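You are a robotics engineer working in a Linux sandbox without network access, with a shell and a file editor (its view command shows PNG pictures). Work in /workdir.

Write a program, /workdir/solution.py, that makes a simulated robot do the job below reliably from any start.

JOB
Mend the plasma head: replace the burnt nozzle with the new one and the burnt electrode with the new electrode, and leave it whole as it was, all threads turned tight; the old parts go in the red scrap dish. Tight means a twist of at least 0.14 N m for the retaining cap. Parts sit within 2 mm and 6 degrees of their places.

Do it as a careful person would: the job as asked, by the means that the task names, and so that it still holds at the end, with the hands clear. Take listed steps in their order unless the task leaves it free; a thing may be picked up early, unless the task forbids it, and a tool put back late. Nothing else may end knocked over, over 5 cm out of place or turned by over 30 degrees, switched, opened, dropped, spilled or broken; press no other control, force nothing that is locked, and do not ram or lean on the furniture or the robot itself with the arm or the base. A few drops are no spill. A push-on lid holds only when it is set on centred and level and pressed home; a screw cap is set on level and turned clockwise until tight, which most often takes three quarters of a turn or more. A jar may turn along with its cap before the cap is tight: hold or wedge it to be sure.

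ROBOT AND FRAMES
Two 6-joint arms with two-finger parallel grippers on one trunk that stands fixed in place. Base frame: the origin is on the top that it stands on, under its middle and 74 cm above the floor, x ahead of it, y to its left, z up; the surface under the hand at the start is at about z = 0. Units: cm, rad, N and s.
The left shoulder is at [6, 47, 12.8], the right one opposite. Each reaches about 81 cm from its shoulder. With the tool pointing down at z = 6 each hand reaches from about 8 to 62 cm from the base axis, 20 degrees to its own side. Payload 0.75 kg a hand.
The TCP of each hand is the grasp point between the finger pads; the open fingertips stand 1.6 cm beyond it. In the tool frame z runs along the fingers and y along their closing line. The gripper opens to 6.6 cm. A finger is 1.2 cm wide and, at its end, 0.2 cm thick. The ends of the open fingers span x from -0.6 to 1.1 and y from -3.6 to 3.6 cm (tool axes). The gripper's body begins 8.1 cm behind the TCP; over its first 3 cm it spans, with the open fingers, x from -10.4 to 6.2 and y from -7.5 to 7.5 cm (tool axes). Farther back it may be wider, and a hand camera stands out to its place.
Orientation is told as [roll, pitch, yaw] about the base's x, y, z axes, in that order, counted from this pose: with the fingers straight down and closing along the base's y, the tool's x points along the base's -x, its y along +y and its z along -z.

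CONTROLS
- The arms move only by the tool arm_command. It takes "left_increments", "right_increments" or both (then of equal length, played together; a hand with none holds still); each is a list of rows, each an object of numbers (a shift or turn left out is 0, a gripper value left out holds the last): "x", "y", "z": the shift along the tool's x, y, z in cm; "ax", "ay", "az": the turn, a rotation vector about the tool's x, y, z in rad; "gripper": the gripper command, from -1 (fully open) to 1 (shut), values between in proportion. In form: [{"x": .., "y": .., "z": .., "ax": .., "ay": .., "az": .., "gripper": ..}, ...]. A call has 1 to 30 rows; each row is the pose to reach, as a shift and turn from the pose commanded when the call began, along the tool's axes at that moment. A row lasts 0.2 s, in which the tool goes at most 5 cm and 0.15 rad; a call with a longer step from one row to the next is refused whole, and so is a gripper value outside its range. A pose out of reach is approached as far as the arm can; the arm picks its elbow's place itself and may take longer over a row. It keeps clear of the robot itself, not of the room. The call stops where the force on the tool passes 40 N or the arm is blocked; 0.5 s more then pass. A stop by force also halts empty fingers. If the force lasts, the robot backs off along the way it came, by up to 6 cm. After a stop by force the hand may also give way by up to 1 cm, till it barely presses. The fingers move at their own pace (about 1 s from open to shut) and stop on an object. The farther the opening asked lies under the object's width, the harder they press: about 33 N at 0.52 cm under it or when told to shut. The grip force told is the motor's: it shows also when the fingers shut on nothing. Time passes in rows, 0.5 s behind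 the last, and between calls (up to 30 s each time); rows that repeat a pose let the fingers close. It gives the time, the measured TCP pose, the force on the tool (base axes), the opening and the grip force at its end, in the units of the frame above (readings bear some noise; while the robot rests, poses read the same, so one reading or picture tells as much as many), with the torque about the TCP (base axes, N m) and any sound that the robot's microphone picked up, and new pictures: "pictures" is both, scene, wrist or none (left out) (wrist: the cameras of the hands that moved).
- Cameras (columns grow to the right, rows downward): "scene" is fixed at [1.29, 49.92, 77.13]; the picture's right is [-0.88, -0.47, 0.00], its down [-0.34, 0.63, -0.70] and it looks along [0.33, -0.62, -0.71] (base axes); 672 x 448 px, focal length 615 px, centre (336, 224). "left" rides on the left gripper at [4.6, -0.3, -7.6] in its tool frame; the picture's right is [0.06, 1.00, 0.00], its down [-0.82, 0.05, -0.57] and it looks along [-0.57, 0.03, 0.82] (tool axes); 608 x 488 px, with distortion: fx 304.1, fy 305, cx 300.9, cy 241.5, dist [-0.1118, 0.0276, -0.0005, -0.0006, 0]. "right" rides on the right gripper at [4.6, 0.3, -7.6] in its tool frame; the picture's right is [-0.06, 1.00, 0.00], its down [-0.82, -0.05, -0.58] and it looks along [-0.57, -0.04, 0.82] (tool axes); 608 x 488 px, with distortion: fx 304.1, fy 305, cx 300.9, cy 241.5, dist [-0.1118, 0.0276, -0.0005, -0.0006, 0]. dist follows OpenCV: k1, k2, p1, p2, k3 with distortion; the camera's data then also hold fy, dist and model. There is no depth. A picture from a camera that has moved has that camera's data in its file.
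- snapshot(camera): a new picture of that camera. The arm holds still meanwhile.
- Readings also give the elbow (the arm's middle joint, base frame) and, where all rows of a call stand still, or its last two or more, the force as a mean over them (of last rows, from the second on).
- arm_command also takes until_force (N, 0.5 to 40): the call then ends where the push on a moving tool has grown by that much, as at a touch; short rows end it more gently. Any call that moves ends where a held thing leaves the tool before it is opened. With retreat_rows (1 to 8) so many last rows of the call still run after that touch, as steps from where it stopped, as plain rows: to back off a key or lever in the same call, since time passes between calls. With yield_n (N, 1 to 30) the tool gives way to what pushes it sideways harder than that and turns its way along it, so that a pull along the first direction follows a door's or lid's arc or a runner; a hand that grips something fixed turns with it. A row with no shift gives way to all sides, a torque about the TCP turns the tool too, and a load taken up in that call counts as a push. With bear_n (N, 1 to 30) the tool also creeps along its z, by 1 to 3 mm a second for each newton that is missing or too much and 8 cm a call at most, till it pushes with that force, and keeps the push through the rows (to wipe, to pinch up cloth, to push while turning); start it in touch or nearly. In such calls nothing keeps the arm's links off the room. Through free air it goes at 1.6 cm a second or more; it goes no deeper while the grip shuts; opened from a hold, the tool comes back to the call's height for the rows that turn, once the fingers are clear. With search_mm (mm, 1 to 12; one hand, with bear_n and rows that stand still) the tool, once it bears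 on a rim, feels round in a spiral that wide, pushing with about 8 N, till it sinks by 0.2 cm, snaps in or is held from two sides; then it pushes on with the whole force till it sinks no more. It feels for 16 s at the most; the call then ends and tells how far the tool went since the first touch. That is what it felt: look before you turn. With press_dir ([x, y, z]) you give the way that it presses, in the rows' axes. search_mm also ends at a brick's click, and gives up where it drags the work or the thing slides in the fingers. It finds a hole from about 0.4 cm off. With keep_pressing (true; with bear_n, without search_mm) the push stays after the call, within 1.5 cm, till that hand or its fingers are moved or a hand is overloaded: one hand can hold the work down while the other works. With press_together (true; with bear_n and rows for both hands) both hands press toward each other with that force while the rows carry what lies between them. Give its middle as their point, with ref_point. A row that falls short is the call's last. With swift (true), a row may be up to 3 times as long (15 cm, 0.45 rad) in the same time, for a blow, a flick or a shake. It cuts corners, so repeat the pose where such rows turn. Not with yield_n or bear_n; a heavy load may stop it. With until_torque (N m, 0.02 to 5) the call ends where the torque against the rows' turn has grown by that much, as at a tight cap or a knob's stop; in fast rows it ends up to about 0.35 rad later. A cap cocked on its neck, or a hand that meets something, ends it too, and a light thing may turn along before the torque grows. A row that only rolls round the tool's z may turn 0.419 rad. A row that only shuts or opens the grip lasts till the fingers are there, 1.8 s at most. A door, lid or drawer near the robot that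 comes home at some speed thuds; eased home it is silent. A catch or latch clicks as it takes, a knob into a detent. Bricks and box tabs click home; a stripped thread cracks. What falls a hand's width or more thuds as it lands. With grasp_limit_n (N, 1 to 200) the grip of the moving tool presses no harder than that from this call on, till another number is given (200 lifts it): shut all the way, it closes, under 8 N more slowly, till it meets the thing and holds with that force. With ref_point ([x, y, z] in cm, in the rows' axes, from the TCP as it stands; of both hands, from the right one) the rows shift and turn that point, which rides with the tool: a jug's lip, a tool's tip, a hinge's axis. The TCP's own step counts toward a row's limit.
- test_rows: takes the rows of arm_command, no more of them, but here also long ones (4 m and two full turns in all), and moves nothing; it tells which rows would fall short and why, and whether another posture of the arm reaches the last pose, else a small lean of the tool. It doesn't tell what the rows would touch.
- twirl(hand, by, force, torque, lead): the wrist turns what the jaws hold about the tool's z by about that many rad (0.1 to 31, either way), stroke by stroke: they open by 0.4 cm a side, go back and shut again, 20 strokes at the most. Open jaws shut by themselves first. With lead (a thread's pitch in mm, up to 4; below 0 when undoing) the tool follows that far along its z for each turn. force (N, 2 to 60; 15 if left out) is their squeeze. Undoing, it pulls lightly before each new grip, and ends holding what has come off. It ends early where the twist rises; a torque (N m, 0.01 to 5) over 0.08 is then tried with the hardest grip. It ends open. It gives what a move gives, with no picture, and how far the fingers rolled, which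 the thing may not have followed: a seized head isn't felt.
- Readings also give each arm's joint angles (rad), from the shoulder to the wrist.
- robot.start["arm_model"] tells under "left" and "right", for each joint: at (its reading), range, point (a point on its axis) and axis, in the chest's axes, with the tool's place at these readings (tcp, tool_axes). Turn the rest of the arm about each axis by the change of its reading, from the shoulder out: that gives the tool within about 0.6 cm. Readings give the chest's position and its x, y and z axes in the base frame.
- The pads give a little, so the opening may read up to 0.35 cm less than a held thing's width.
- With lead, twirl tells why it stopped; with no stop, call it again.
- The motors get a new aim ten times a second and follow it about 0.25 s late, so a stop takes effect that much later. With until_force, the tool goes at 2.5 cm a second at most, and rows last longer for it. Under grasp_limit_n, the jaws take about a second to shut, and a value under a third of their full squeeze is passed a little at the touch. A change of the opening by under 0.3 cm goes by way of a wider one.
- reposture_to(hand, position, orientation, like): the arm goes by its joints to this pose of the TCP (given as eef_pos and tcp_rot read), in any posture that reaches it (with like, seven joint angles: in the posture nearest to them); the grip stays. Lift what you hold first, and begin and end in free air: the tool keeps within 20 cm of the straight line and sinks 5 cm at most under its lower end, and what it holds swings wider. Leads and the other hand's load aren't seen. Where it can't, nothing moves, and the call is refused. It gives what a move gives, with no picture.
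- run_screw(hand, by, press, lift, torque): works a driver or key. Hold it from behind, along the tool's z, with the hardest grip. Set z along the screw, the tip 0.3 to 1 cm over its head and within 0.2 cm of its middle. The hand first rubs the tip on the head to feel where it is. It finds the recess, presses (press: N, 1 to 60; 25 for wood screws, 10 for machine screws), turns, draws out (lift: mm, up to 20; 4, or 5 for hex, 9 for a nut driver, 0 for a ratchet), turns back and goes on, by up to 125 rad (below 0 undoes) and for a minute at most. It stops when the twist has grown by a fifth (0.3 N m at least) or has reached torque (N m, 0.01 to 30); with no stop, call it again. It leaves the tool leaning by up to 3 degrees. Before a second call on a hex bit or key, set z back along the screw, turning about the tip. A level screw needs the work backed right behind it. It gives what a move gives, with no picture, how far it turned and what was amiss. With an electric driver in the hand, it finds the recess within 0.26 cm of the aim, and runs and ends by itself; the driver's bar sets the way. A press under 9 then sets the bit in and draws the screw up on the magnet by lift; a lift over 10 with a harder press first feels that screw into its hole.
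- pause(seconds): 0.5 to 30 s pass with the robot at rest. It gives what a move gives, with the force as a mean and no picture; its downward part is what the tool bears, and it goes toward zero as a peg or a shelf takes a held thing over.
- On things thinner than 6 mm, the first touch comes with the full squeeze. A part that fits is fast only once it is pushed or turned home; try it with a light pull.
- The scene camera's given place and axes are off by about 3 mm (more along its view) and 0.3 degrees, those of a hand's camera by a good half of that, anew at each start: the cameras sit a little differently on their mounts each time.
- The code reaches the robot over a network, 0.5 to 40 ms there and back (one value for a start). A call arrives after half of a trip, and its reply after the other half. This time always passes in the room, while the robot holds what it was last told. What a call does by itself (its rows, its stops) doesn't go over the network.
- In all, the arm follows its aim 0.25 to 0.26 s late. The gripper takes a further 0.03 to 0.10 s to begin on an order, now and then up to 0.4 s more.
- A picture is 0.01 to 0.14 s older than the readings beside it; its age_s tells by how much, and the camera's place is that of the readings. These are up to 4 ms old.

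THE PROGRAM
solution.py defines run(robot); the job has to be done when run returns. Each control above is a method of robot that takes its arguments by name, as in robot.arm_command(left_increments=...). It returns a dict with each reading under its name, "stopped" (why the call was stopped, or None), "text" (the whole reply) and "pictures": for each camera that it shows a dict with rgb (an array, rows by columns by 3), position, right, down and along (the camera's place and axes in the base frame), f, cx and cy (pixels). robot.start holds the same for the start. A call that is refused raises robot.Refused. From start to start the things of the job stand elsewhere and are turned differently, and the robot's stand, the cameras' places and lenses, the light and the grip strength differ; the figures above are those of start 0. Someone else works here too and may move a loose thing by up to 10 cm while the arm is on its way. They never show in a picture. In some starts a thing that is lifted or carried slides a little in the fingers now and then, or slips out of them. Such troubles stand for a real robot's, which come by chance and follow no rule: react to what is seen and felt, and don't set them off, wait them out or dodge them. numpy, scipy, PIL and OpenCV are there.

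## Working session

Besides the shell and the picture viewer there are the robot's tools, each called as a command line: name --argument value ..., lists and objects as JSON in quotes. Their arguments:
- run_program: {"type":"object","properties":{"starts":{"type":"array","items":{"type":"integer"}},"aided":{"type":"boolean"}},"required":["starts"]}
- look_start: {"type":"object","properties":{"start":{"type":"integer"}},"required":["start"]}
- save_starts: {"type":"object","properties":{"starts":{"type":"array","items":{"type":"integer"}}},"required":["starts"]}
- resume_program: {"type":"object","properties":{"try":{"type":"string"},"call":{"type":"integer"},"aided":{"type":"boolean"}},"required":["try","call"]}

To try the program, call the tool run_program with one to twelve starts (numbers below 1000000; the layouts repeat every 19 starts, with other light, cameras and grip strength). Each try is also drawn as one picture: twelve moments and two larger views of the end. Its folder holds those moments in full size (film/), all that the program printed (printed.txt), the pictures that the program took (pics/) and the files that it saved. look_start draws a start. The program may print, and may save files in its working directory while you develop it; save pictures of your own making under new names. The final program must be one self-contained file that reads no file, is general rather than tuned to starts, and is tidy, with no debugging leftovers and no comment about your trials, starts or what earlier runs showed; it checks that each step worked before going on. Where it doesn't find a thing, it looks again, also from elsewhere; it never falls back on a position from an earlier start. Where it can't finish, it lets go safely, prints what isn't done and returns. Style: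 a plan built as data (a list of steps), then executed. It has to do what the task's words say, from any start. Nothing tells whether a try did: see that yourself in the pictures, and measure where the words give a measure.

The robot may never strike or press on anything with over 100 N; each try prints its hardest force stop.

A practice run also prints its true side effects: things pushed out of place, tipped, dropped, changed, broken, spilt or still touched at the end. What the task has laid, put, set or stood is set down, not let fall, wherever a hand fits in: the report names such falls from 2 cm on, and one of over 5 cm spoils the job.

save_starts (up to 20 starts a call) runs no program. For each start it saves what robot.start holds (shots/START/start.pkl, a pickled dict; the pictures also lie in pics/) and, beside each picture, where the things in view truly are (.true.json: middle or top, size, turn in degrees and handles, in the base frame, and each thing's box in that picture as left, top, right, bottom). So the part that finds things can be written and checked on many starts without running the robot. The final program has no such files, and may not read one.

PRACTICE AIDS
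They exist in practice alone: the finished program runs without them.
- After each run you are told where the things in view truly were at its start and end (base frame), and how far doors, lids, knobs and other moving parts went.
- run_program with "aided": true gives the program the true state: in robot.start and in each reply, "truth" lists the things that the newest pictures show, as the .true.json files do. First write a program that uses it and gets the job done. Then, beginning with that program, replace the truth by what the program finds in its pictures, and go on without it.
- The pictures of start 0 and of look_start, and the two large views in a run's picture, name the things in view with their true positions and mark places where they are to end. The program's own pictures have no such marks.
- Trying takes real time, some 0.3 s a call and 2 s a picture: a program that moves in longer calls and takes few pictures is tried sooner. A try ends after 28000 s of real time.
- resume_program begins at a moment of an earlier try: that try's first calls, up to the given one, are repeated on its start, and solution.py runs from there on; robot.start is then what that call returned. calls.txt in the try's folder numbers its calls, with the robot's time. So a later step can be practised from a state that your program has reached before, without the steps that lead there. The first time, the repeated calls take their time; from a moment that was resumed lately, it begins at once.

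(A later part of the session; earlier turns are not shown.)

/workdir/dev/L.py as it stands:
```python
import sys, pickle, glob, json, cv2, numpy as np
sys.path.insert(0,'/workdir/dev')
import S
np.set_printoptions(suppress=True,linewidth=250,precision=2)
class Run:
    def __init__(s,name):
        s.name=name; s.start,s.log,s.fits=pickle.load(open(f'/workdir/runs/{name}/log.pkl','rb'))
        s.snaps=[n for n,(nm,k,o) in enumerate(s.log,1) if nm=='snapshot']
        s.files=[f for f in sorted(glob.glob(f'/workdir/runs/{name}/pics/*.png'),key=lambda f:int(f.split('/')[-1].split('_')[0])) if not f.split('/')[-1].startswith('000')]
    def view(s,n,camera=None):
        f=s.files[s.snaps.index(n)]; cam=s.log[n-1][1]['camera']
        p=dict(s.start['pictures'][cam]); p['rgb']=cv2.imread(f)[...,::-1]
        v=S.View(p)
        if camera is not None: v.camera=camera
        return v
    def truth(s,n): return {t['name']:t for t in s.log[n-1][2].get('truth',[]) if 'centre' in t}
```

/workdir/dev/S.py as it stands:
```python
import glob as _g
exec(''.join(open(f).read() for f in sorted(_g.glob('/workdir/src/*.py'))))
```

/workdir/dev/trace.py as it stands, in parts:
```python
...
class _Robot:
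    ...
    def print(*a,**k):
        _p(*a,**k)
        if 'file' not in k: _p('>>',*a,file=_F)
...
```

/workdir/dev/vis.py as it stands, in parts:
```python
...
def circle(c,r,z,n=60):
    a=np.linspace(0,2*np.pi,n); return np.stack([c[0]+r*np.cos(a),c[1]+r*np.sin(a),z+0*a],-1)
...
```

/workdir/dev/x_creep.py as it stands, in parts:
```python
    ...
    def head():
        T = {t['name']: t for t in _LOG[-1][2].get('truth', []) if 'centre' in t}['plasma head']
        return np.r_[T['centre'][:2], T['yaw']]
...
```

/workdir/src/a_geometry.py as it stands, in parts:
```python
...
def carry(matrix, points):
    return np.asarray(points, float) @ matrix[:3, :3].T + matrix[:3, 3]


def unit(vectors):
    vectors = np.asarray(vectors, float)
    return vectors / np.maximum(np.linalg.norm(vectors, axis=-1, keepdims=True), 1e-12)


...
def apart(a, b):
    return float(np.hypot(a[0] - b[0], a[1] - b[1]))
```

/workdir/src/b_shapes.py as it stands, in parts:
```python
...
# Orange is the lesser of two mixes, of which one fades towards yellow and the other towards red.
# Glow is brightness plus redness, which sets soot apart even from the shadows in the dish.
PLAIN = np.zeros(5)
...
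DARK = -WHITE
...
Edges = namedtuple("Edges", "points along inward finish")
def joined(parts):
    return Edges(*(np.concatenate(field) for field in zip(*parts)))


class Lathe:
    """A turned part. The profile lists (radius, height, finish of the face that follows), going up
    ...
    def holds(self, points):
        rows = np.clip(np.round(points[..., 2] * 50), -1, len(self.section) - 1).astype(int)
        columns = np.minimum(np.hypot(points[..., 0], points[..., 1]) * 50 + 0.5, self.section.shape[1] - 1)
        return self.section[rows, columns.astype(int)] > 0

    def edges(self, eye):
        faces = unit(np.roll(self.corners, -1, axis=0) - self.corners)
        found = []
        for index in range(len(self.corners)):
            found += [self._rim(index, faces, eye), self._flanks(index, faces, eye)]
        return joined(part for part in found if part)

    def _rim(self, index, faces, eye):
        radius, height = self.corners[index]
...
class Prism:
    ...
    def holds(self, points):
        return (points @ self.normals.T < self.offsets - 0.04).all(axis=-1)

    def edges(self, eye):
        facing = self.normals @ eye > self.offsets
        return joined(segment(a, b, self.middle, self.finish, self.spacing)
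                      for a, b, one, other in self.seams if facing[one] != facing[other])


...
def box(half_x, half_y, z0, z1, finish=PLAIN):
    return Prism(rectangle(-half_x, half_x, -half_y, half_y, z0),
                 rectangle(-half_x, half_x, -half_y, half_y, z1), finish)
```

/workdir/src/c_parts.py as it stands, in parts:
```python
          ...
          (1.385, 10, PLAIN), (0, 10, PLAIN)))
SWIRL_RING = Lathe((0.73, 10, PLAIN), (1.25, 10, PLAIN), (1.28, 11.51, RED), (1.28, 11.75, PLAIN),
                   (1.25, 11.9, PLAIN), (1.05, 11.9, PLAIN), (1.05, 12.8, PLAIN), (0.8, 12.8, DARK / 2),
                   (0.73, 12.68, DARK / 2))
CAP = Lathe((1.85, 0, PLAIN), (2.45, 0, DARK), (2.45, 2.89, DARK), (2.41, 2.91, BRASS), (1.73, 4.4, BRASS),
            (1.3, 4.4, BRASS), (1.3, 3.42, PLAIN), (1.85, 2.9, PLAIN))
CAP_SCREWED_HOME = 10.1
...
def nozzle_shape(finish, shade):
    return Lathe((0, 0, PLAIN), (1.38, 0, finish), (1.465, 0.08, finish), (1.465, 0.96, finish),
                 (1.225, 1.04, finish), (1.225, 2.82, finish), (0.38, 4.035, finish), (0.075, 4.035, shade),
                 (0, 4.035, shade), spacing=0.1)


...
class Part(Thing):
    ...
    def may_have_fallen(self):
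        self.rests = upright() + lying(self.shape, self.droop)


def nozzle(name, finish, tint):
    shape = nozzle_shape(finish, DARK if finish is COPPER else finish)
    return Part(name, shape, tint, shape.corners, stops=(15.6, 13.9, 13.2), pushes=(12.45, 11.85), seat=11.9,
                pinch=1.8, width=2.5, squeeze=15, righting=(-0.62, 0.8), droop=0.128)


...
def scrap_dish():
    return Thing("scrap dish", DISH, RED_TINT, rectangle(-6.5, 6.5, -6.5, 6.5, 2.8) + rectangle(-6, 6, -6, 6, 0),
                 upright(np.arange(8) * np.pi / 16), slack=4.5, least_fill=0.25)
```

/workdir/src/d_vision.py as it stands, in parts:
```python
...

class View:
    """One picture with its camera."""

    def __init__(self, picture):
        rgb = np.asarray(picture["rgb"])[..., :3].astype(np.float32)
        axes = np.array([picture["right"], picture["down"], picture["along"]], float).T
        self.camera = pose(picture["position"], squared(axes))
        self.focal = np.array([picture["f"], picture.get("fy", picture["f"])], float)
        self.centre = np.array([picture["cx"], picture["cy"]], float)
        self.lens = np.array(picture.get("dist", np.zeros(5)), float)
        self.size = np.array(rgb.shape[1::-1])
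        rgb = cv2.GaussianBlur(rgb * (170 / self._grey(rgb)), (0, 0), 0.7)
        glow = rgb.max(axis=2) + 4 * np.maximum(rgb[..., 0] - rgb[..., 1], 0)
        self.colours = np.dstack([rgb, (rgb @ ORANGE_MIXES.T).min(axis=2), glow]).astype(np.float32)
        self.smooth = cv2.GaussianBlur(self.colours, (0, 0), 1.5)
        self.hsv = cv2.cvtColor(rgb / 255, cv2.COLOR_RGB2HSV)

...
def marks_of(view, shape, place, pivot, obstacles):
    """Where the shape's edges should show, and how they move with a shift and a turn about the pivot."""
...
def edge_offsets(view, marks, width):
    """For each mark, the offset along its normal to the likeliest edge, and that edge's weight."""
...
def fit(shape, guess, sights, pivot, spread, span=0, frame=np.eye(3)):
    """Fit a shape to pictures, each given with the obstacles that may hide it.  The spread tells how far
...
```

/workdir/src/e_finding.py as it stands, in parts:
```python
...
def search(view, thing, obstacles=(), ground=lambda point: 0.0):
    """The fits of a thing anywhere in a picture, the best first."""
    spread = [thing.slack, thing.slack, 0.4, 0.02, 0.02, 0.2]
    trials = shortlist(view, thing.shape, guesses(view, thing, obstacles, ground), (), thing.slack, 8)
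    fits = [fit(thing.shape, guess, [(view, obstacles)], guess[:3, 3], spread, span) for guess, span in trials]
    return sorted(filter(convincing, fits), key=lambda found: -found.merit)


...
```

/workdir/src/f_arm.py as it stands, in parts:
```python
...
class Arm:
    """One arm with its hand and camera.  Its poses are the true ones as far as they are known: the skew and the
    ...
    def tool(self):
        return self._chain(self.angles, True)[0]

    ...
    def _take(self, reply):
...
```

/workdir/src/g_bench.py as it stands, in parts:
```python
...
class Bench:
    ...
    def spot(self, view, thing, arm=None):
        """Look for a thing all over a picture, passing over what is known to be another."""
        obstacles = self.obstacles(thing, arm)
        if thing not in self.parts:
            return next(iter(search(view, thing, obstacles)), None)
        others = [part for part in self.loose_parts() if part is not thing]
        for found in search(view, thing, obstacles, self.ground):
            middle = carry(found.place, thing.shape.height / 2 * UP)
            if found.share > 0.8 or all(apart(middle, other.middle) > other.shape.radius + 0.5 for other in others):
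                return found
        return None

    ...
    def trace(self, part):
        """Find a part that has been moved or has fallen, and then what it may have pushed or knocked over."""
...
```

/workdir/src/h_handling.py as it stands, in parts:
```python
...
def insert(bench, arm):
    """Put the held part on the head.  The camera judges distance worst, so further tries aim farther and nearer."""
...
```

run_program --starts '[71,61,62,64]' --aided true

```text
start 71: the program ran to its end; ended at 401 s after 178 calls; force stops 0; side effects: ts old nozzle was dropped, not set down; picture: runs/030_start71/film.png
truly, at the start (base frame, cm): plasma head middle [39.7, 8.3, 5.6], turned -98.0 degrees; new electrode middle [15.4, 4.1, 2.3], turned 18.0 degrees; new nozzle middle [32.0, -26.3, 2.0], turned -167.0 degrees; retaining cap middle [39.7, 8.3, 12.3], turned -98.0 degrees; burnt nozzle middle [39.7, 8.3, 13.9], turned -98.0 degrees; red scrap dish top [25.3, 26.5, 0.4], turned -81.0 degrees; green spares tray middle [34.3, -11.2, 1.2], turned -89.0 degrees; red scrap dish middle [25.3, 26.5, 1.4], turned -81.0 degrees; die spring middle [12.0, 13.0, 1.1], turned -85.0 degrees; head leaflet middle [60.3, 8.7, 13.3], turned -92.0 degrees; insulating bush middle [22.0, 49.0, 1.3], turned -94.0 degrees
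truly, at the end (base frame, cm): plasma head middle [39.7, 8.3, 5.6], turned -98.0 degrees; swirl ring middle [39.7, 8.4, 11.4], turned -98.0 degrees; new electrode middle [15.4, 4.1, 2.3], turned 18.0 degrees; new nozzle middle [32.0, -26.3, 2.0], turned -167.0 degrees; retaining cap middle [15.9, 8.1, 2.2], turned -57.0 degrees; burnt nozzle middle [24.3, 12.6, 1.3], turned -106.0 degrees; burnt electrode middle [39.7, 8.3, 12.3], turned -98.0 degrees; red scrap dish top [25.3, 26.5, 0.4], turned -81.0 degrees; insulating bush middle [22.0, 49.0, 1.3], turned -94.0 degrees; red scrap dish middle [25.3, 26.5, 1.4], turned -81.0 degrees; green spares tray middle [34.3, -11.2, 1.2], turned -89.0 degrees
Trying to drop burnt nozzle: the burnt nozzle DROPPED.
Trying to drop burnt nozzle: the burnt nozzle is not where it was.
Trying to drop burnt nozzle: the burnt nozzle is not where it was.
Trying to drop burnt nozzle: the burnt nozzle is not where it was.
Trying to drop burnt nozzle: the burnt nozzle is not where it was.
Trying to drop burnt nozzle: the burnt nozzle is not where it was.
Trying to drop burnt nozzle: the burnt nozzle is not where it was.
Trying to drop burnt nozzle: the burnt nozzle is not where it was.
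Trying to drop burnt nozzle: the burnt nozzle is not where it was.
Not done: drop burnt nozzle; drop burnt nozzle; drop burnt nozzle; drop burnt electrode; drop burnt electrode; drop burnt electrode; clear.

start 61: the program ran to its end; ended at 811 s after 391 calls; force stops 0; side effects: ts old nozzle was dropped, not set down; picture: runs/030_start61/film.png
truly, at the start (base frame, cm): plasma head middle [33.8, 10.4, 5.6], turned -103.0 degrees; new electrode middle [38.4, -20.7, 2.8], turned 72.0 degrees; new nozzle middle [9.0, -8.3, 2.0], turned -101.0 degrees; retaining cap middle [33.8, 10.4, 12.3], turned -103.0 degrees; burnt nozzle middle [33.8, 10.4, 13.9], turned -103.0 degrees; red scrap dish top [31.6, 27.5, 0.4], turned -99.0 degrees; green spares tray middle [34.0, -16.2, 1.2], turned -120.0 degrees; red scrap dish middle [31.6, 27.5, 1.4], turned -99.0 degrees; die spring middle [12.0, 13.0, 1.1], turned -85.0 degrees; die spring middle [10.0, -21.0, 1.1], turned -99.0 degrees; head leaflet middle [60.7, 10.7, 13.3], turned -91.0 degrees; insulating bush middle [22.0, 49.0, 1.3], turned -94.0 degrees
truly, at the end (base frame, cm): plasma head middle [33.8, 10.4, 5.6], turned -103.0 degrees; swirl ring middle [33.8, 10.4, 11.4], turned -103.0 degrees; new electrode middle [38.4, -20.7, 2.8], turned 72.0 degrees; new nozzle middle [9.0, -8.3, 2.0], turned -101.0 degrees; retaining cap middle [19.0, 7.9, 2.2], turned -64.0 degrees; burnt nozzle middle [43.2, 8.9, 1.3], turned -115.0 degrees; burnt electrode middle [33.8, 10.4, 12.3], turned -103.0 degrees; red scrap dish top [31.8, 27.8, 0.4], turned -98.0 degrees; insulating bush middle [22.0, 49.0, 1.3], turned -94.0 degrees; red scrap dish middle [31.8, 27.8, 1.4], turned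 -98.0 degrees; green spares tray middle [34.0, -16.2, 1.2], turned -120.0 degrees; die spring middle [10.0, -21.0, 1.1], turned -99.0 degrees
Trying to drop burnt nozzle: the burnt nozzle DROPPED.
Trying to drop burnt nozzle: the burnt nozzle DROPPED.
Trying to drop burnt nozzle: the burnt nozzle is not where it was.
Trying to drop burnt nozzle: the burnt nozzle is not where it was.
Trying to drop burnt nozzle: the burnt nozzle cannot be got at.
Trying to drop burnt nozzle: the burnt nozzle is not where it was.
Trying to drop burnt nozzle: the burnt nozzle cannot be got at.
Trying to drop burnt nozzle: the burnt nozzle cannot be got at.
Trying to drop burnt nozzle: the burnt nozzle cannot be got at.
Trying to drop burnt nozzle: the burnt nozzle cannot be got at.
Not done: drop burnt nozzle; drop burnt nozzle; drop burnt electrode; drop burnt electrode; drop burnt electrode; clear.

start 62: the program ran to its end; ended at 796 s after 393 calls; force stops 0; side effects: ts old nozzle was dropped, not set down; picture: runs/030_start62/film.png
truly, at the start (base frame, cm): plasma head middle [35.6, -0.6, 5.6], turned -62.0 degrees; new electrode middle [20.1, -10.4, 2.3], turned -133.0 degrees; new nozzle middle [29.6, -22.8, 2.5], turned -17.0 degrees; retaining cap middle [35.6, -0.6, 12.3], turned -62.0 degrees; burnt nozzle middle [35.6, -0.6, 13.9], turned -62.0 degrees; red scrap dish top [25.2, 19.2, 0.4], turned -81.0 degrees; red scrap dish middle [25.2, 19.2, 1.4], turned -81.0 degrees; green spares tray middle [25.8, -26.5, 1.2], turned -61.0 degrees; head leaflet middle [59.0, -0.5, 13.3], turned -89.0 degrees; die spring middle [12.0, 3.0, 1.1], turned -85.0 degrees; insulating bush middle [22.0, 39.0, 1.3], turned -94.0 degrees
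truly, at the end (base frame, cm): plasma head middle [35.6, -0.6, 5.6], turned -62.0 degrees; swirl ring middle [35.6, -0.6, 11.4], turned -62.0 degrees; new electrode middle [20.1, -10.4, 2.3], turned -133.0 degrees; new nozzle middle [29.6, -22.8, 2.5], turned -17.0 degrees; retaining cap middle [33.9, -14.6, 2.2], turned -7.0 degrees; burnt nozzle middle [27.6, 10.7, 1.3], turned 11.0 degrees; burnt electrode middle [35.6, -0.6, 12.3], turned -62.0 degrees; red scrap dish top [25.2, 19.2, 0.4], turned -81.0 degrees; insulating bush middle [22.0, 39.0, 1.3], turned -94.0 degrees; green spares tray middle [25.8, -26.5, 1.2], turned -61.0 degrees; die spring middle [10.0, -31.0, 1.1], turned -99.0 degrees; red scrap dish middle [25.2, 19.2, 1.4], turned -81.0 degrees
Trying to drop burnt nozzle: the burnt nozzle DROPPED.
Trying to drop burnt nozzle: the burnt nozzle DROPPED.
Trying to drop burnt nozzle: the burnt nozzle is not where it was.
Trying to drop burnt nozzle: the burnt nozzle is not where it was.
Trying to drop burnt nozzle: the burnt nozzle is not where it was.
Trying to drop burnt nozzle: the burnt nozzle is not where it was.
Trying to drop burnt nozzle: the burnt nozzle is not where it was.
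Trying to drop burnt nozzle: the burnt nozzle cannot be got at.
Trying to drop burnt nozzle: the burnt nozzle is not where it was.
Trying to drop burnt nozzle: the burnt nozzle cannot be got at.
Not done: drop burnt nozzle; drop burnt nozzle; drop burnt electrode; drop burnt electrode; drop burnt electrode; clear.

start 64: the program ran to its end; ended at 1140 s after 579 calls; force stops 0; side effects: ts old nozzle was dropped, not set down; picture: runs/030_start64/film.png
truly, at the start (base frame, cm): plasma head middle [35.4, 7.9, 5.6], turned -146.0 degrees; new electrode middle [37.8, -17.2, 2.8], turned 6.0 degrees; new nozzle middle [28.1, -18.5, 2.5], turned -138.0 degrees; retaining cap middle [35.4, 7.9, 12.3], turned -146.0 degrees; burnt nozzle middle [35.4, 7.9, 13.9], turned -146.0 degrees; red scrap dish top [24.0, 27.0, 0.4], turned -95.0 degrees; green spares tray middle [34.9, -14.4, 1.2], turned -122.0 degrees; die spring middle [12.0, 13.0, 1.1], turned -85.0 degrees; red scrap dish middle [24.0, 27.0, 1.4], turned -95.0 degrees; head leaflet middle [59.6, 14.5, 13.3], turned -89.0 degrees; die spring middle [10.0, -21.0, 1.1], turned -99.0 degrees
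truly, at the end (base frame, cm): plasma head middle [35.4, 7.9, 5.6], turned -146.0 degrees; swirl ring middle [35.4, 7.9, 11.4], turned -145.0 degrees; new nozzle middle [28.1, -18.5, 2.5], turned -138.0 degrees; retaining cap middle [21.7, 14.0, 2.2], turned -97.0 degrees; burnt nozzle middle [34.4, 21.8, 1.3], turned 87.0 degrees; burnt electrode middle [35.4, 7.9, 12.3], turned -146.0 degrees; red scrap dish top [24.3, 27.1, 0.4], turned -95.0 degrees; insulating bush middle [22.0, 49.0, 1.3], turned -94.0 degrees; red scrap dish middle [24.3, 27.1, 1.4], turned -95.0 degrees; green spares tray middle [34.9, -14.4, 1.2], turned -122.0 degrees; die spring middle [10.0, -21.0, 1.1], turned -99.0 degrees; head leaflet middle [59.6, 14.5, 13.3], turned -89.0 degrees
Trying to drop burnt nozzle: the burnt nozzle DROPPED.
Trying to drop burnt nozzle: the burnt nozzle has slipped out of the fingers.
Trying to drop burnt nozzle: the burnt nozzle is not where it was.
Trying to drop burnt nozzle: the burnt nozzle is not where it was.
Trying to drop burnt nozzle: the burnt nozzle is not where it was.
Trying to drop burnt nozzle: the burnt nozzle DROPPED.
Trying to drop burnt nozzle: the burnt nozzle has slipped out of the fingers.
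Trying to drop burnt nozzle: the burnt nozzle DROPPED.
Trying to drop burnt nozzle: the burnt nozzle is not where it was.
Trying to drop burnt nozzle: the burnt nozzle is not where it was.
Trying to drop burnt nozzle: the burnt nozzle is not where it was.
Trying to drop burnt nozzle: the burnt nozzle is not where it was.
Trying to drop burnt nozzle: the burnt nozzle is not where it was.
Trying to drop burnt nozzle: the burnt nozzle is not where it was.
Trying to drop burnt nozzle: the burnt nozzle is not where it was.
Trying to drop burnt nozzle: the burnt nozzle is not where it was.
Not done: drop burnt nozzle; drop burnt electrode; drop burnt electrode; drop burnt electrode; clear.
```

```bash
cd /workdir; cat > dev/story.sh <<'E'
#!/bin/bash
# story.sh RUN [N]: the recovery story without the moves
sed -n '/DROPPED\|slipped/,$p' /workdir/runs/$1/trace.txt | grep -v "move<\|release<\|^ *[0-9]* snapshot\|fit see_loose<sight<close_in\|see_head" | sed 's/>> Trying to [a-z ]*: the/>>/; s/burnt //; s/      //' | head -${2:-24} | cut -c1-150
E
chmod +x dev/story.sh; for s in 71 61 62; do echo "--- $s"; dev/story.sh 030_start$s 26; done
```

```text
--- 71
>> nozzle DROPPED.
spot nozzle none TRUE ([24.3, 12.6, 1.3], 97, -106.0) 1.7s
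spot nozzle none TRUE ([24.3, 12.6, 1.3], 97, -106.0) 1.8s
spot nozzle 0.71/97 middle [24.29 12.58  1.25] axis [ 0.98 -0.16 -0.13] TRUE ([24.3, 12.6, 1.3], 97, -106.0) 1.4s
spot retaining cap 0.66/208 middle [24.81  6.37  2.24] axis [0. 0. 1.] TRUE ([24.9, 6.4, 2.2], 0, -57.0) 1.8s
spot retaining cap 0.50/115 middle [25.58  5.74  2.08] axis [0.   0.01 1.  ] TRUE ([24.9, 6.4, 2.2], 0, -57.0) 1.5s
spot retaining cap 0.73/230 middle [24.88  6.35  2.29] axis [-0.  0.  1.] TRUE ([24.9, 6.4, 2.2], 0, -57.0) 1.7s
== drop nozzle
   STATE nozzle fumbles 0 lying True in dish frame [ -3.93 -14.78   1.34] axis [ 0.94 -0.31 -0.13]
spot nozzle none TRUE ([24.3, 12.6, 1.3], 97, -106.0) 2.2s
fit see_loose<sight<approach 0.34/70 at [22.36 12.99  1.56] tilt 97.2 moved [0.05 0.08 0.06]
>> nozzle is not where it was.
spot nozzle none TRUE ([24.3, 12.6, 1.3], 97, -106.0) 1.4s
spot nozzle none TRUE ([24.3, 12.6, 1.3], 97, -106.0) 1.2s
spot nozzle 0.82/111 middle [24.88 11.8   1.22] axis [ 0.98 -0.13 -0.13] TRUE ([24.3, 12.6, 1.3], 97, -106.0) 1.2s
spot retaining cap 0.64/201 middle [15.86  8.16  2.27] axis [-0.   -0.01  1.  ] TRUE ([15.9, 8.1, 2.2], 0, -57.0) 1.6s
spot retaining cap none TRUE ([15.9, 8.1, 2.2], 0, -57.0) 1.0s
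spot retaining cap 0.76/210 middle [15.88  8.14  2.22] axis [ 0.   -0.01  1.  ] TRUE ([15.9, 8.1, 2.2], 0, -57.0) 0.1s
== drop nozzle
   STATE nozzle fumbles 0 lying True in dish frame [ -3.47 -15.65   1.31] axis [ 0.95 -0.28 -0.13]
spot nozzle none TRUE ([24.3, 12.6, 1.3], 97, -106.0) 2.3s
fit see_loose<sight<approach 0.42/81 at [22.32 12.98  1.55] tilt 97.3 moved [-0.57  0.93  0.08]
>> nozzle is not where it was.
spot nozzle none TRUE ([24.3, 12.6, 1.3], 97, -106.0) 1.4s
spot nozzle 0.80/109 middle [24.86 11.79  1.21] axis [ 0.98 -0.12 -0.13] TRUE ([24.3, 12.6, 1.3], 97, -106.0) 1.2s
== drop nozzle
--- 61
>> nozzle DROPPED.
spot nozzle 0.99/132 middle [31.99 31.92  2.02] axis [-0.93 -0.34 -0.12] TRUE ([32.2, 31.7, 1.7], 96, -72.0) 1.4s
fit see_loose<trace<find_again 0.91/135 at [31.76 27.96 -0.06] tilt 0.3 moved [-0. -0. -0.]
fit see_loose<trace<find_again 0.91/135 at [31.77 27.95 -0.08] tilt 0.5 moved [0.37 0.07 0.02]
spot nozzle 0.86/115 middle [32.3  31.79  1.79] axis [-0.93 -0.34 -0.13] TRUE ([32.2, 31.7, 1.7], 96, -72.0) 1.3s
fit see_loose<trace<find_again 0.86/115 at [34.17 32.48  2.08] tilt 97.0 moved [-0.01  0.01  0.03]
fit see_loose<trace<find_again 0.82/108 at [34.15 32.5   2.21] tilt 97.2 moved [ 0.27 -0.1  -0.06]
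== drop nozzle
   STATE nozzle fumbles 0 lying True in dish frame [3.86 0.02 1.91] axis [-0.47  0.87 -0.13]
spot nozzle 0.94/144 middle [32.26 31.79  1.69] axis [-0.94 -0.33 -0.12] TRUE ([32.2, 31.7, 1.7], 96, -72.0) 1.6s
fit see_loose<sight<approach 0.92/141 at [34.15 32.46  1.94] tilt 96.9 moved [ 0.    0.   -0.01]
fit see_loose<sight<approach 0.92/141 at [34.15 32.45  1.94] tilt 96.8 moved [-0.02 -0.03 -0.14]
 99 t147 l n5 shut<shut_on<grasp<pick_up [32.78 31.08  2.85] F [-2.0, 3.4, -0.1] Tz -0.11 w 2.46
fit see_loose<scrap<_drop 0.88/57 at [31.78 27.92 -0.12] tilt 0.1 moved [0. 0. 0.]
fit see_loose<scrap<_drop 0.89/57 at [31.78 27.92 -0.11] tilt 0.3 moved [ 0.02 -0.04 -0.05]
fit see_loose<scrap<_drop 0.90/52 at [31.71 27.94 -0.33] tilt 0.3 moved [-0.07  0.02 -0.22]
fit see_loose<scrap<_drop 0.92/142 at [35.53 25.11  1.87] tilt 96.0 moved [ 0.13 -0.1   0.24]
   RESULT nozzle OK
== drop nozzle
spot nozzle 0.81/121 middle [33.84 26.36  1.74] axis [-0.8   0.58 -0.12] TRUE ([33.8, 26.3, 1.7], 95, -132.0) 1.3s
fit see_loose<sight<approach 0.82/122 at [35.46 25.18  1.98] tilt 96.9 moved [ 0.    0.   -0.01]
fit see_loose<sight<approach 0.86/130 at [35.47 25.17  1.89] tilt 95.8 moved [-0.06  0.06  0.02]
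123 t176 l n5 shut<shut_on<grasp<pick_up [34.31 25.99  2.77] F [-0.1, 0.4, 0.1] Tz 0.04 w 2.68
127 t184 l n2 _drop<carry_out<carry_out<<module> [34.06 25.83 12.74] F [8.4, -6.0, 2.2] Tz 0.03 w 3.44
>> nozzle DROPPED.
spot nozzle 0.50/85 middle [42.96  9.69  2.03] axis [0. 0. 1.] TRUE ([43.2, 8.9, 1.3], 97, -115.0) 1.3s
--- 62
>> nozzle DROPPED.
spot nozzle 0.81/124 middle [27.47 15.86  2.45] axis [-0.  0.  1.] TRUE ([26.9, 15.8, 2.4], 0, -59.0) 1.2s
fit see_loose<trace<find_again 0.90/133 at [25.87 19.24 -0.02] tilt 0.2 moved [ 0.   -0.   -0.01]
fit see_loose<trace<find_again 0.91/135 at [25.87 19.23 -0.03] tilt 0.4 moved [0.69 0.39 0.26]
spot nozzle 0.79/121 middle [27.46 15.92  2.41] axis [-0.  0.  1.] TRUE ([26.9, 15.8, 2.4], 0, -59.0) 1.4s
fit see_loose<trace<find_again 0.79/121 at [27.47 15.91  0.42] tilt 0.7 moved [0.   0.   0.03]
fit see_loose<trace<find_again 0.78/120 at [27.46 15.92  0.44] tilt 0.7 moved [-0.02  0.07  0.01]
== drop nozzle
   STATE nozzle fumbles 0 lying False in dish frame [ 1.06 -3.52  2.44] axis [-0.01 -0.    1.  ]
spot nozzle none TRUE ([26.9, 15.8, 2.4], 0, -59.0) 0.0s
fit see_loose<sight<approach 0.74/115 at [27.32 15.89  0.53] tilt 0.5 moved [-0.14 -0.02  0.11]
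103 t148 l n5 shut<shut_on<grasp<pick_up [27.33 15.55  3.32] F [0.6, -2.2, 0.4] Tz -0.04 w 2.39
fit see_loose<scrap<_drop 0.89/67 at [25.81 19.27 -0.06] tilt 0.1 moved [ 0. -0. -0.]
fit see_loose<scrap<_drop 0.89/67 at [25.82 19.27 -0.06] tilt 0.2 moved [-0.06  0.03 -0.03]
fit see_loose<scrap<_drop 0.85/61 at [25.73 19.24 -0.02] tilt 0.4 moved [-0.09 -0.03  0.04]
fit see_loose<scrap<_drop 0.75/114 at [27.16 16.85  0.5 ] tilt 0.5 moved [-0.2  -0.09  0.11]
   RESULT nozzle OK
== drop nozzle
spot nozzle 0.75/117 middle [27.24 16.88  2.51] axis [0. 0. 1.] TRUE ([26.8, 16.8, 2.4], 0, -37.0) 1.2s
fit see_loose<sight<approach 0.75/117 at [27.24 16.88  0.5 ] tilt 0.2 moved [-0.   -0.    0.01]
fit see_loose<sight<approach 0.75/117 at [27.24 16.88  0.49] tilt 0.1 moved [ 0.08  0.03 -0.01]
124 t170 l n5 shut<shut_on<grasp<pick_up [27.23 16.48  3.23] F [3.2, -4.5, 0.1] Tz 0.01 w 2.47
128 t177 l n3 _drop<carry_out<carry_out<<module> [25.71 16.49 16.53] F [4.7, -10.6, 2.2] Tz 0.04 w 3.49 heard: thud
>> nozzle DROPPED.
spot nozzle 0.66/111 middle [28.07 10.8   1.46] axis [ 0.13 -0.98 -0.13] TRUE ([27.6, 10.7, 1.3], 97, 11.0) 1.9s
spot nozzle none TRUE ([27.6, 10.7, 1.3], 97, 11.0) 1.8s
```

```bash
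cd /workdir && cat > dev/zoomfit.py <<'E'
# zoomfit.py RUN:pattern ...  crops around logged fits whose trace line matches; plain and with marks
import sys; sys.path.insert(0,'/workdir/dev')
from L import *
tiles=[]
for a in sys.argv[1:]:
    run,n=a.split(':'); r=Run(run); n=int(n)
    f=[f for f in r.fits if f[0]==n and len(f[2])][-1]
    im=cv2.imread(r.files[r.snaps.index(n)]); c=f[2].mean(0); half=int(max(np.ptp(f[2],axis=0))*.8+10)
    M=np.array([[160/half,0,160-c[0]*160/half],[0,160/half,160-c[1]*160/half]])
    t=cv2.warpAffine(im,M,(320,320),flags=cv2.INTER_CUBIC); t=np.clip(255*(t/255.)**.6,0,255).astype(np.uint8)
    for p in f[2]@M[:,:2].T+M[:,2]: cv2.circle(t,(int(p[0]),int(p[1])),1,(0,255,0),-1)
    cv2.putText(t,a[4:],(5,15),0,.5,(0,0,255),1); tiles.append(t)
while len(tiles)%4 and len(tiles)>4: tiles.append(0*tiles[0])
cv2.imwrite('/workdir/view/a.png',np.vstack([np.hstack(tiles[i:i+4]) for i in range(0,len(tiles),4)]))
E
for s in 71 61 62 64; do awk -v s=$s '/snapshot/{n=$1} /fit see_loose<sight<approach 0\.[0-4]/{if(c++<2) printf "030_start%s:%s ",s,n}' runs/030_start$s/trace.txt; done > /tmp/l; cat /tmp/l; python3 dev/zoomfit.py $(cat /tmp/l)
```

```text
030_start71:94 030_start71:114 030_start61:165 030_start61:199 030_start62:164 030_start62:201 030_start64:116 030_start64:127 
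```

View /workdir/view/a.png

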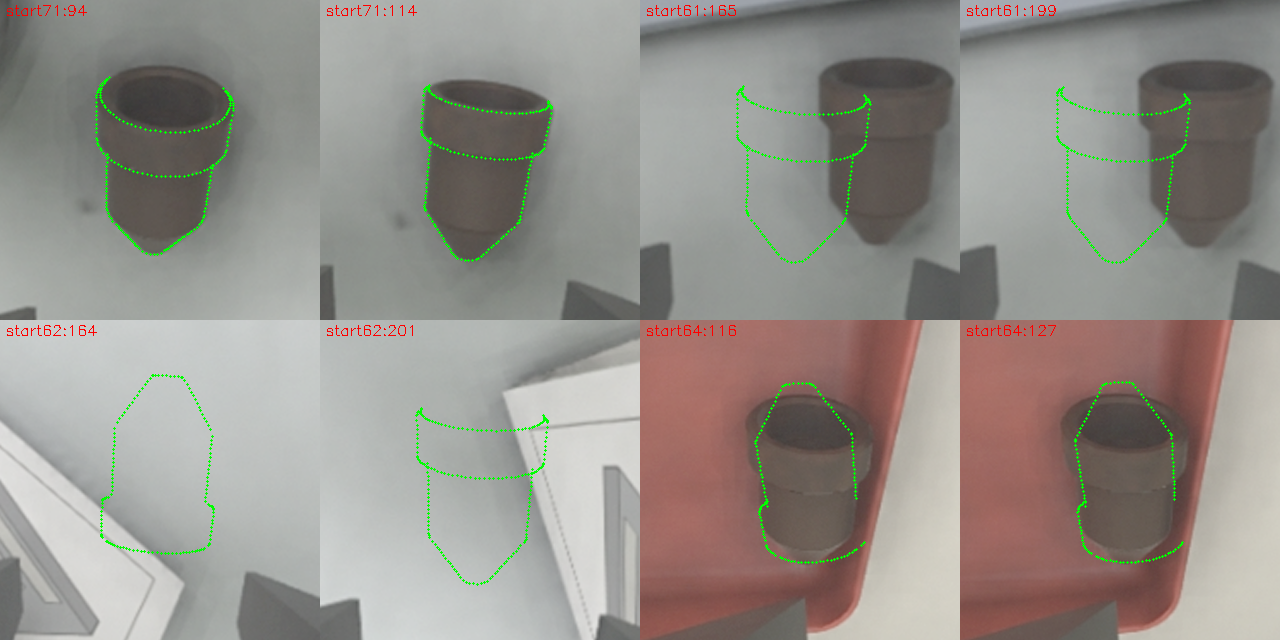

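```bash
cd /workdir && cat > /tmp/e8.py <<'E'
import sys; sys.path.insert(0,'/tmp'); from ed import *
sub('b_shapes.py','''        return joined(part for part in found if part)

''','''        edges = joined(part for part in found if part)
        return self._outline(edges, eye) if len(np.unique(self.finishes, axis=0)) == 1 else edges

    def _outline(self, edges, eye):
        """The edges that do not have more of the part behind them: no others show on a part of one finish."""
        sight = unit(eye - edges.points)
        across = unit(np.cross(edges.along, sight))
        beside = edges.points - 0.12 * across * np.sign(np.sum(across * edges.inward, axis=1))[:, None]
        behind = self.holds(beside[:, None] - sight[:, None] * np.arange(0.1, 5, 0.2)[:, None]).any(axis=1)
        return Edges(*(field[~behind] for field in edges))

''')
sub('c_parts.py','''    return Lathe((0, 0, PLAIN), (1.38, 0, finish), (1.465, 0.08, finish), (1.465, 0.96, finish),
                 (1.225, 1.04, finish), (1.225, 2.82, finish), (0.38, 4.035, finish), (0.075, 4.035, shade),
                 (0, 4.035, shade), spacing=0.1)''','''    return Lathe((0, 0, shade), (1.08, 0, finish), (1.38, 0, finish), (1.465, 0.08, finish), (1.465, 0.96, finish),
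                 (1.225, 1.04, finish), (1.225, 2.82, finish), (0.38, 4.035, finish), (0.075, 4.035, shade),
                 (0, 4.035, shade), spacing=0.1)''')
sub('c_parts.py','CAP = Lathe((1.85, 0, PLAIN),','CAP = Lathe((1.85, 0, DARK),')
sub('c_parts.py','(1.85, 2.9, PLAIN))','(1.85, 2.9, DARK))')
E
python3 /tmp/e8.py
cat > dev/t.py <<'E'
import sys; sys.path.insert(0,'/workdir/dev')
from L import *
import time, re
def view_of(r,n):
    f=[f for f in r.fits if f[0]==n]
    if f: return r.view(n,f[0][4])
    class F: start=r.start
    side=r.log[n-1][1]['camera']; a=S.Arm(F,side); a._take([o for nm,k,o in r.log[:n] if nm!='snapshot'][-1])
    return r.view(n,a.tool@a.mount)
for run in sys.argv[1:]:
    r=Run(run); txt=open(f'/workdir/runs/{run}/trace.txt').read(); k=0
    for m in re.finditer(r'(\d+) snapshot (left|right).*\n +spot burnt nozzle (\S+)',txt):
        n=int(m[1]); v=view_of(r,n); T=r.truth(n)
        if 'burnt nozzle' not in T: continue
        k+=1
        if k>14: break
        part=S.nozzle('bn',S.SOOT,S.BURNT_TINT); part.may_have_fallen(); c=T['burnt nozzle']['centre']
        d=S.search(v,S.scrap_dish()); ob=[(S.DISH_WALLS,d[0].place)] if d else []
        fs=S.search(v,part,ob,lambda p:c[2]-1.3 if c[2]<2 else 0.4)
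        print(run[4:],n,m[2][0],'was',m[3],'now',*['%.2f/%d d%.1f'%(x.share,x.count,S.apart(S.carry(x.place,2*S.UP),c)) for x in fs[:3]])
E
python3 dev/t.py 030_start71 030_start61 > /tmp/o1 & python3 dev/t.py 030_start62 030_start64 > /tmp/o2; wait; paste /tmp/o1 /tmp/o2 | column -t -s$'\t' | cut -c1-170; dev/story.sh 030_start64 40 | grep -v "^fit"
```

```text
>> nozzle DROPPED.
spot nozzle 0.79/122 middle [26.76 24.42  2.44] axis [-0. -0.  1.] TRUE ([26.3, 24.3, 2.4], 0, -141.0) 1.5s
spot nozzle 0.79/122 middle [26.64 24.46  2.47] axis [-0.  0.  1.] TRUE ([26.3, 24.3, 2.4], 0, -141.0) 1.4s
== drop nozzle
   STATE nozzle fumbles 0 lying False in dish frame [ 2.45 -2.53  2.5 ] axis [-0.01 -0.01  1.  ]
spot nozzle 0.78/121 middle [26.56 24.32  2.54] axis [ 0. -0.  1.] TRUE ([26.3, 24.3, 2.4], 0, -141.0) 1.9s
101 t146 l n5 shut<shut_on<grasp<pick_up [26.64 24.08  3.33] F [2.1, -3.3, 0.8] Tz -0.02 w 2.45
>> nozzle has slipped out of the fingers.
spot nozzle 0.50/76 middle [27.43 31.79  1.78] axis [ 0.99  0.04 -0.13] TRUE ([27.1, 31.6, 1.7], 97, -97.0) 1.5s
spot nozzle 0.79/70 middle [27.3  31.71  1.77] axis [ 0.99  0.05 -0.13] TRUE ([27.1, 31.6, 1.7], 97, -97.0) 1.0s
spot nozzle 0.51/59 middle [27.29 31.75  1.6 ] axis [-0.99 -0.11 -0.13] TRUE ([27.1, 31.6, 1.7], 97, -97.0) 1.6s
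== drop nozzle
   STATE nozzle fumbles 0 lying True in dish frame [2.46 4.72 1.53] axis [-0.97 -0.19 -0.14]
spot nozzle none TRUE ([27.1, 31.6, 1.7], 97, -97.0) 1.9s
>> nozzle is not where it was.
spot nozzle 0.55/67 middle [27.41 31.86  1.69] axis [ 0.99  0.03 -0.13] TRUE ([27.1, 31.6, 1.7], 97, -97.0) 1.7s
spot nozzle 0.93/91 middle [27.31 31.8   1.66] axis [ 0.99  0.05 -0.13] TRUE ([27.1, 31.6, 1.7], 97, -97.0) 1.3s
spot nozzle 0.51/59 middle [27.33 31.75  1.63] axis [-0.99 -0.07 -0.13] TRUE ([27.1, 31.6, 1.7], 97, -97.0) 1.7s
== drop nozzle
   STATE nozzle fumbles 0 lying True in dish frame [2.48 4.72 1.52] axis [-0.98 -0.15 -0.14]
spot nozzle none TRUE ([27.1, 31.6, 1.7], 97, -97.0) 1.8s
>> nozzle is not where it was.
spot nozzle 0.56/67 middle [27.38 31.84  1.71] axis [ 0.99  0.03 -0.13] TRUE ([27.1, 31.6, 1.7], 97, -97.0) 1.7s
spot nozzle 0.93/90 middle [27.27 31.81  1.67] axis [ 0.99  0.05 -0.13] TRUE ([27.1, 31.6, 1.7], 97, -97.0) 1.3sbash: column: command not found
```

```bash
cd /workdir && paste /tmp/o1 /tmp/o2 | cut -c1-170
```

```text
start71 80 l was none now 0.70/111 d0.6 0.70/110 d0.6 0.59/93 d0.7	start62 90 l was 0.81/124 now 0.93/122 d0.6 0.65/104 d38.4 0.62/99 d38.3
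start71 82 l was none now 0.82/132 d0.8 0.82/132 d0.8 0.67/105 d0.9	start62 93 l was 0.79/121 now 0.95/121 d0.6 0.65/104 d37.5 0.64/103 d37.5
start71 84 l was 0.71/97 now 0.60/82 d29.1 0.54/88 d28.2 0.53/76 d29.0	start62 95 l was none now
start71 94 l was none now 0.59/94 d0.1	start62 118 l was 0.75/117 now 0.94/117 d0.4
start71 98 l was none now 0.73/116 d0.4 0.73/116 d0.4 0.74/115 d0.4	start62 132 l was 0.66/111 now 0.61/97 d32.1 0.57/90 d32.2 0.56/89 d32.3
start71 100 l was none now 0.85/136 d0.8 0.85/136 d0.8 0.85/136 d0.8	start62 135 r was none now 0.54/84 d17.8 0.51/81 d17.7 0.46/65 d18.0
start71 103 r was 0.82/111 now 0.82/111 d1.0 0.82/111 d1.0 0.46/61 d1.1	start62 138 l was 0.58/69 now 0.53/58 d0.6 0.51/60 d1.6 0.50/63 d1.8
start71 114 l was none now 0.74/118 d0.1 0.74/118 d0.1	start62 140 l was none now 0.46/63 d29.3
start71 118 l was none now 0.80/126 d0.4 0.80/125 d0.4 0.56/88 d0.5	start62 142 l was 0.52/77 now 0.81/87 d0.6 0.78/87 d0.6 0.79/85 d0.6
start71 121 r was 0.80/109 now 0.80/108 d1.0 0.80/108 d1.0 0.45/60 d1.2	start62 144 l was 0.48/61 now 0.52/81 d21.4 0.51/80 d22.0 0.49/76 d21.1
start71 124 l was none now 0.74/117 d0.0 0.74/117 d0.0	start62 147 r was 0.53/83 now 0.52/81 d1.1 0.47/71 d0.7
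start71 128 l was none now 0.79/125 d0.4 0.79/124 d0.4 0.78/123 d0.4	start62 149 r was none now 0.68/107 d13.6 0.66/105 d13.6 0.57/90 d13.7
start71 131 r was 0.79/106 now 0.79/106 d1.0 0.78/105 d1.0 0.57/70 d7.8	start62 152 l was none now
start71 134 l was none now 0.75/117 d0.1 0.74/116 d0.1	start62 154 l was none now 0.72/117 d22.9 0.63/101 d22.9 0.62/99 d22.9
start61 87 l was 0.99/132 now 0.99/136 d0.3 0.99/136 d0.3 0.99/136 d0.3	start64 87 l was 0.79/122 now 0.92/121 d0.5
start61 90 l was 0.86/115 now 0.88/115 d0.1 0.87/113 d0.1 0.85/111 d0.1	start64 90 l was 0.79/122 now 0.95/121 d0.4
start61 92 l was 0.94/144 now 0.93/143 d0.1 0.93/143 d0.1 0.92/142 d0.1	start64 92 l was 0.78/121 now 0.97/121 d0.3
start61 114 l was 0.81/121 now 0.81/121 d0.1 0.80/119 d0.1	start64 109 l was 0.50/76 now 0.95/111 d0.4 0.93/111 d0.4 0.93/111 d0.4
start61 131 l was 0.50/85 now 0.76/120 d0.1 0.75/120 d0.1 0.75/120 d0.1	start64 111 l was 0.79/70 now 0.90/61 d0.2 0.88/61 d0.2 0.60/42 d0.4
start61 133 l was 0.54/91 now 0.77/123 d0.4 0.77/122 d0.4 0.70/113 d0.3	start64 114 l was 0.51/59 now 0.94/108 d0.5 0.93/107 d0.5 0.92/107 d0.5
start61 135 l was none now	start64 116 l was none now 0.94/151 d0.6 0.94/150 d0.6
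start61 138 r was 0.47/67 now 0.83/130 d1.8 0.83/130 d1.7 0.61/96 d2.0	start64 120 l was 0.55/67 now 0.91/105 d0.4 0.90/105 d0.4 0.90/104 d0.4
start61 141 l was 0.68/74 now 0.60/96 d10.0 0.57/91 d10.0 0.55/89 d10.0	start64 122 l was 0.93/91 now 0.92/56 d0.3 0.90/55 d0.3 0.90/54 d0.3
start61 143 l was none now 0.96/153 d0.8 0.96/153 d0.8 0.96/153 d0.8	start64 125 l was 0.51/59 now 0.94/109 d0.6 0.94/108 d0.6 0.93/107 d0.6
start61 146 r was 0.53/92 now 0.83/130 d1.6 0.59/99 d13.4 0.53/89 d14.4	start64 127 l was none now 0.94/150 d0.6 0.94/150 d0.6
start61 149 l was none now 0.45/74 d1.9	start64 131 l was 0.56/67 now 0.91/105 d0.4 0.91/105 d0.4 0.91/105 d0.4
start61 152 r was 0.48/77 now 0.50/81 d12.2 0.49/77 d12.3 0.50/67 d13.2	start64 133 l was 0.93/90 now 0.92/56 d0.3 0.90/56 d0.3 0.90/55 d0.3
start61 155 l was none now	start64 136 l was 0.55/65 now 0.94/108 d0.6 0.94/108 d0.6 0.93/107 d0.6
```

```bash
cd /workdir && cat > dev/t2.py <<'E'
import sys; sys.path.insert(0,'/workdir/dev')
from L import *
def view_of(r,n):
    f=[f for f in r.fits if f[0]==n]
    if f: return r.view(n,f[0][4])
    class F: start=r.start
    side=r.log[n-1][1]['camera']; a=S.Arm(F,side); a._take([o for nm,k,o in r.log[:n] if nm!='snapshot'][-1])
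    return r.view(n,a.tool@a.mount)
tiles=[]
for a in sys.argv[1:]:
    run,n,i=a.split(':'); r=Run(run); n=int(n); v=view_of(r,n); c=r.truth(n)['burnt nozzle']['centre']
    part=S.nozzle('bn',S.SOOT,S.BURNT_TINT); part.may_have_fallen()
    x=S.search(v,part,(),lambda p:c[2]-1.3 if c[2]<2 else 0.4)[int(i)]
    m=S.marks_of(v,part.shape,x.place,x.place[:3,3],()); off,w=S.edge_offsets(v,m,1); ok=(abs(off)<1)&(w>.15)
    im=cv2.imread(r.files[r.snaps.index(n)]); cc=m.pixels.mean(0); half=int(max(np.ptp(m.pixels,axis=0))*.8+10)
    M=np.array([[160/half,0,160-cc[0]*160/half],[0,160/half,160-cc[1]*160/half]])
    t=cv2.warpAffine(im,M,(320,320),flags=cv2.INTER_CUBIC); t=np.clip(255*(t/255.)**.6,0,255).astype(np.uint8)
    for p,k in zip(m.pixels@M[:,:2].T+M[:,2],ok): cv2.circle(t,(int(p[0]),int(p[1])),1,(0,255,0) if k else (0,0,255),-1)
    cv2.putText(t,a[4:]+' %.2f'%x.share+str(x.place[:3,3].round()),(5,15),0,.45,(0,0,255),1); tiles.append(t)
while len(tiles)%4 and len(tiles)>4: tiles.append(0*tiles[0])
cv2.imwrite('/workdir/view/a.png',np.vstack([np.hstack(tiles[i:i+4]) for i in range(0,len(tiles),4)]))
E
python3 dev/t2.py 030_start71:114:0 030_start71:94:0 030_start71:80:0 030_start62:138:0 030_start62:154:0 030_start62:90:1 030_start62:149:0 030_start61:141:0
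```

```text
(no output)
```

View /workdir/view/a.png

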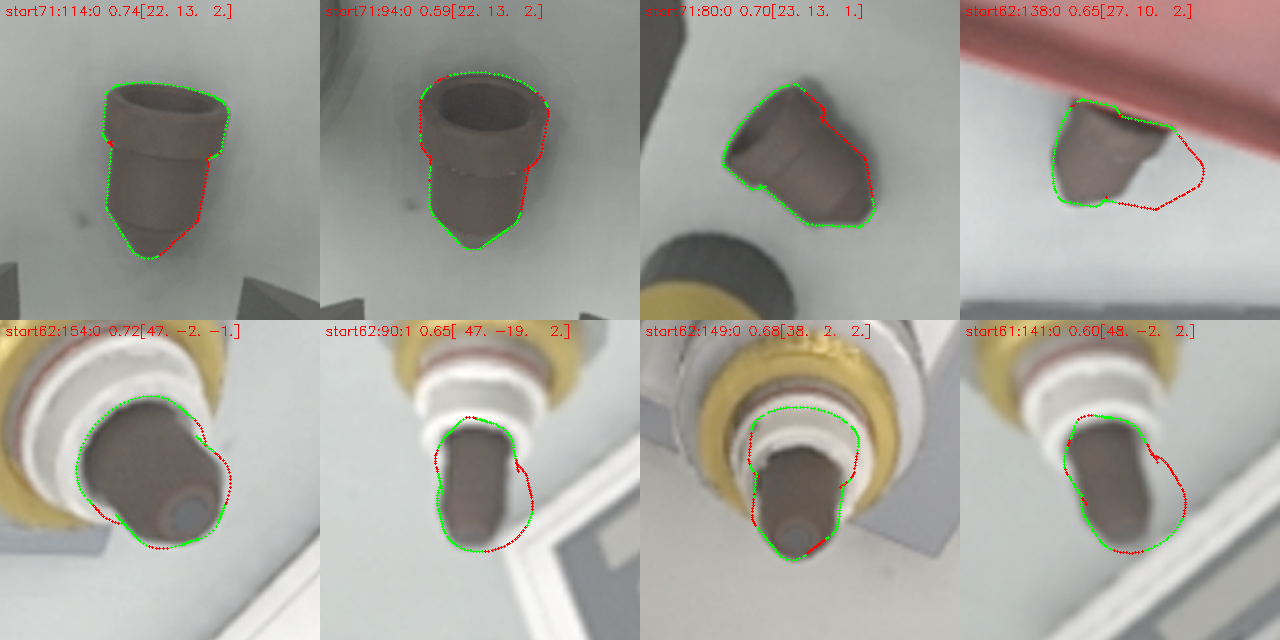

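```bash
cd /workdir && cat > /tmp/e9.py <<'E'
import sys; sys.path.insert(0,'/tmp'); from ed import *
sub('d_vision.py','4 * np.maximum(rgb[..., 0] - rgb[..., 1], 0)','KG * np.maximum(rgb[..., 0] - KR * rgb[..., 1], 0)')
sub('d_vision.py','class View:','KG, KR = 6, 1.3\nclass View:')
sub('c_parts.py','SWIRL_RING = ','HEAD_TOP = box(2.2, 2.2, 10, 16.5)\nSWIRL_RING = ')
sub('g_bench.py','for found in search(view, thing, obstacles, self.ground):','for found in search(view, thing, obstacles + [(HEAD_TOP, self.head.place)], self.ground):')
E
python3 /tmp/e9.py; cat > dev/t3.py <<'E'
import sys; sys.path.insert(0,'/workdir/dev')
from L import *
cases=[('030_start71',(80,82,94,98,114)),('030_start61',(90,92,114,131,133)),('030_start62',(90,118,142)),('030_start64',(109,111,116)),('029_start61',(86,114)),('029_start62',(100,)),('029_start64',(90,94)),('028_start61',(80,))]
def view_of(r,n):
    f=[f for f in r.fits if f[0]==n]
    if f: return r.view(n,f[0][4])
    class F: start=r.start
    side=r.log[n-1][1]['camera']; a=S.Arm(F,side); a._take([o for nm,k,o in r.log[:n] if nm!='snapshot'][-1])
    return r.view(n,a.tool@a.mount)
part=S.nozzle('bn',S.SOOT,S.BURNT_TINT); part.may_have_fallen(); data=[]
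for run,ns in cases:
    r=Run(run)
    for n in ns:
        v=view_of(r,n); c=r.truth(n)['burnt nozzle']['centre']; d=S.search(v,S.scrap_dish()); ob=[(S.DISH_WALLS,d[0].place)] if d else []
        fs=[x for x in S.search(v,part,ob,lambda p:c[2]-1.3 if c[2]<2 else 0.4) if S.apart(S.carry(x.place,2*S.UP),c)<2]
        if fs: data.append((r,n,v.camera,ob,fs[0].place))
        else: print('none',run,n)
for S.KG,S.KR in ((0,1),(4,1),(4,1.2),(6,1.2),(4,1.3),(6,1.3),(9,1.3),(9,1.4)):
    sh=[S.fit(part.shape,p,[(r.view(n,cam),ob)],p[:3,3],[.3,.3,.2,.02,.02,.05]).share for r,n,cam,ob,p in data]
    print(S.KG,S.KR,'%.3f'%np.mean(sh),(np.array(sh)*100).round().astype(int))
E
python3 dev/t3.py
```

```text
0 1 0.836 [75 94 93 98 96 75 75 63 77 92 89 90 99 87 85 61 98 75 79 74 86 79]
4 1 0.846 [70 82 59 73 74 86 94 80 75 78 93 94 80 93 90 94 98 75 90 88 97 99]
4 1.2 0.909 [73 93 93 98 96 85 90 85 77 92 93 93 99 93 88 97 99 74 91 95 97 98]
6 1.2 0.909 [74 94 93 98 96 85 91 87 77 92 93 92 98 95 86 98 98 74 91 95 97 98]
4 1.3 0.902 [75 94 93 98 96 84 89 85 77 92 93 90 99 94 83 89 98 75 95 91 97 96]
6 1.3 0.899 [75 94 93 98 96 85 88 87 77 92 93 90 99 95 78 91 98 74 91 89 97 96]
9 1.3 0.897 [75 94 93 98 96 86 88 88 77 92 93 89 99 93 81 94 98 80 89 90 90 90]
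9 1.4 0.834 [75 94 93 98 96 79 82 81 77 92 76 80 99 73 68 86 83 68 79 87 87 81]
```

```bash
cd /workdir && cat > /tmp/e10.py <<'E'
import sys; sys.path.insert(0,'/tmp'); from ed import *
sub('d_vision.py','KG * np.maximum(rgb[..., 0] - KR * rgb[..., 1], 0)','5 * np.maximum(rgb[..., 0] - 1.22 * rgb[..., 1], 0)')
sub('d_vision.py','KG, KR = 6, 1.3\n','')
sub('b_shapes.py','# Glow is brightness plus redness, which sets soot apart even from the shadows in the dish.','# Glow is brightness plus strong redness, which sets soot apart even from the shadows in the dish.')
E
python3 /tmp/e10.py; dev/build.sh dev/x_dish.py
```

```text
1961 solution.py
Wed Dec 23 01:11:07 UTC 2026
```

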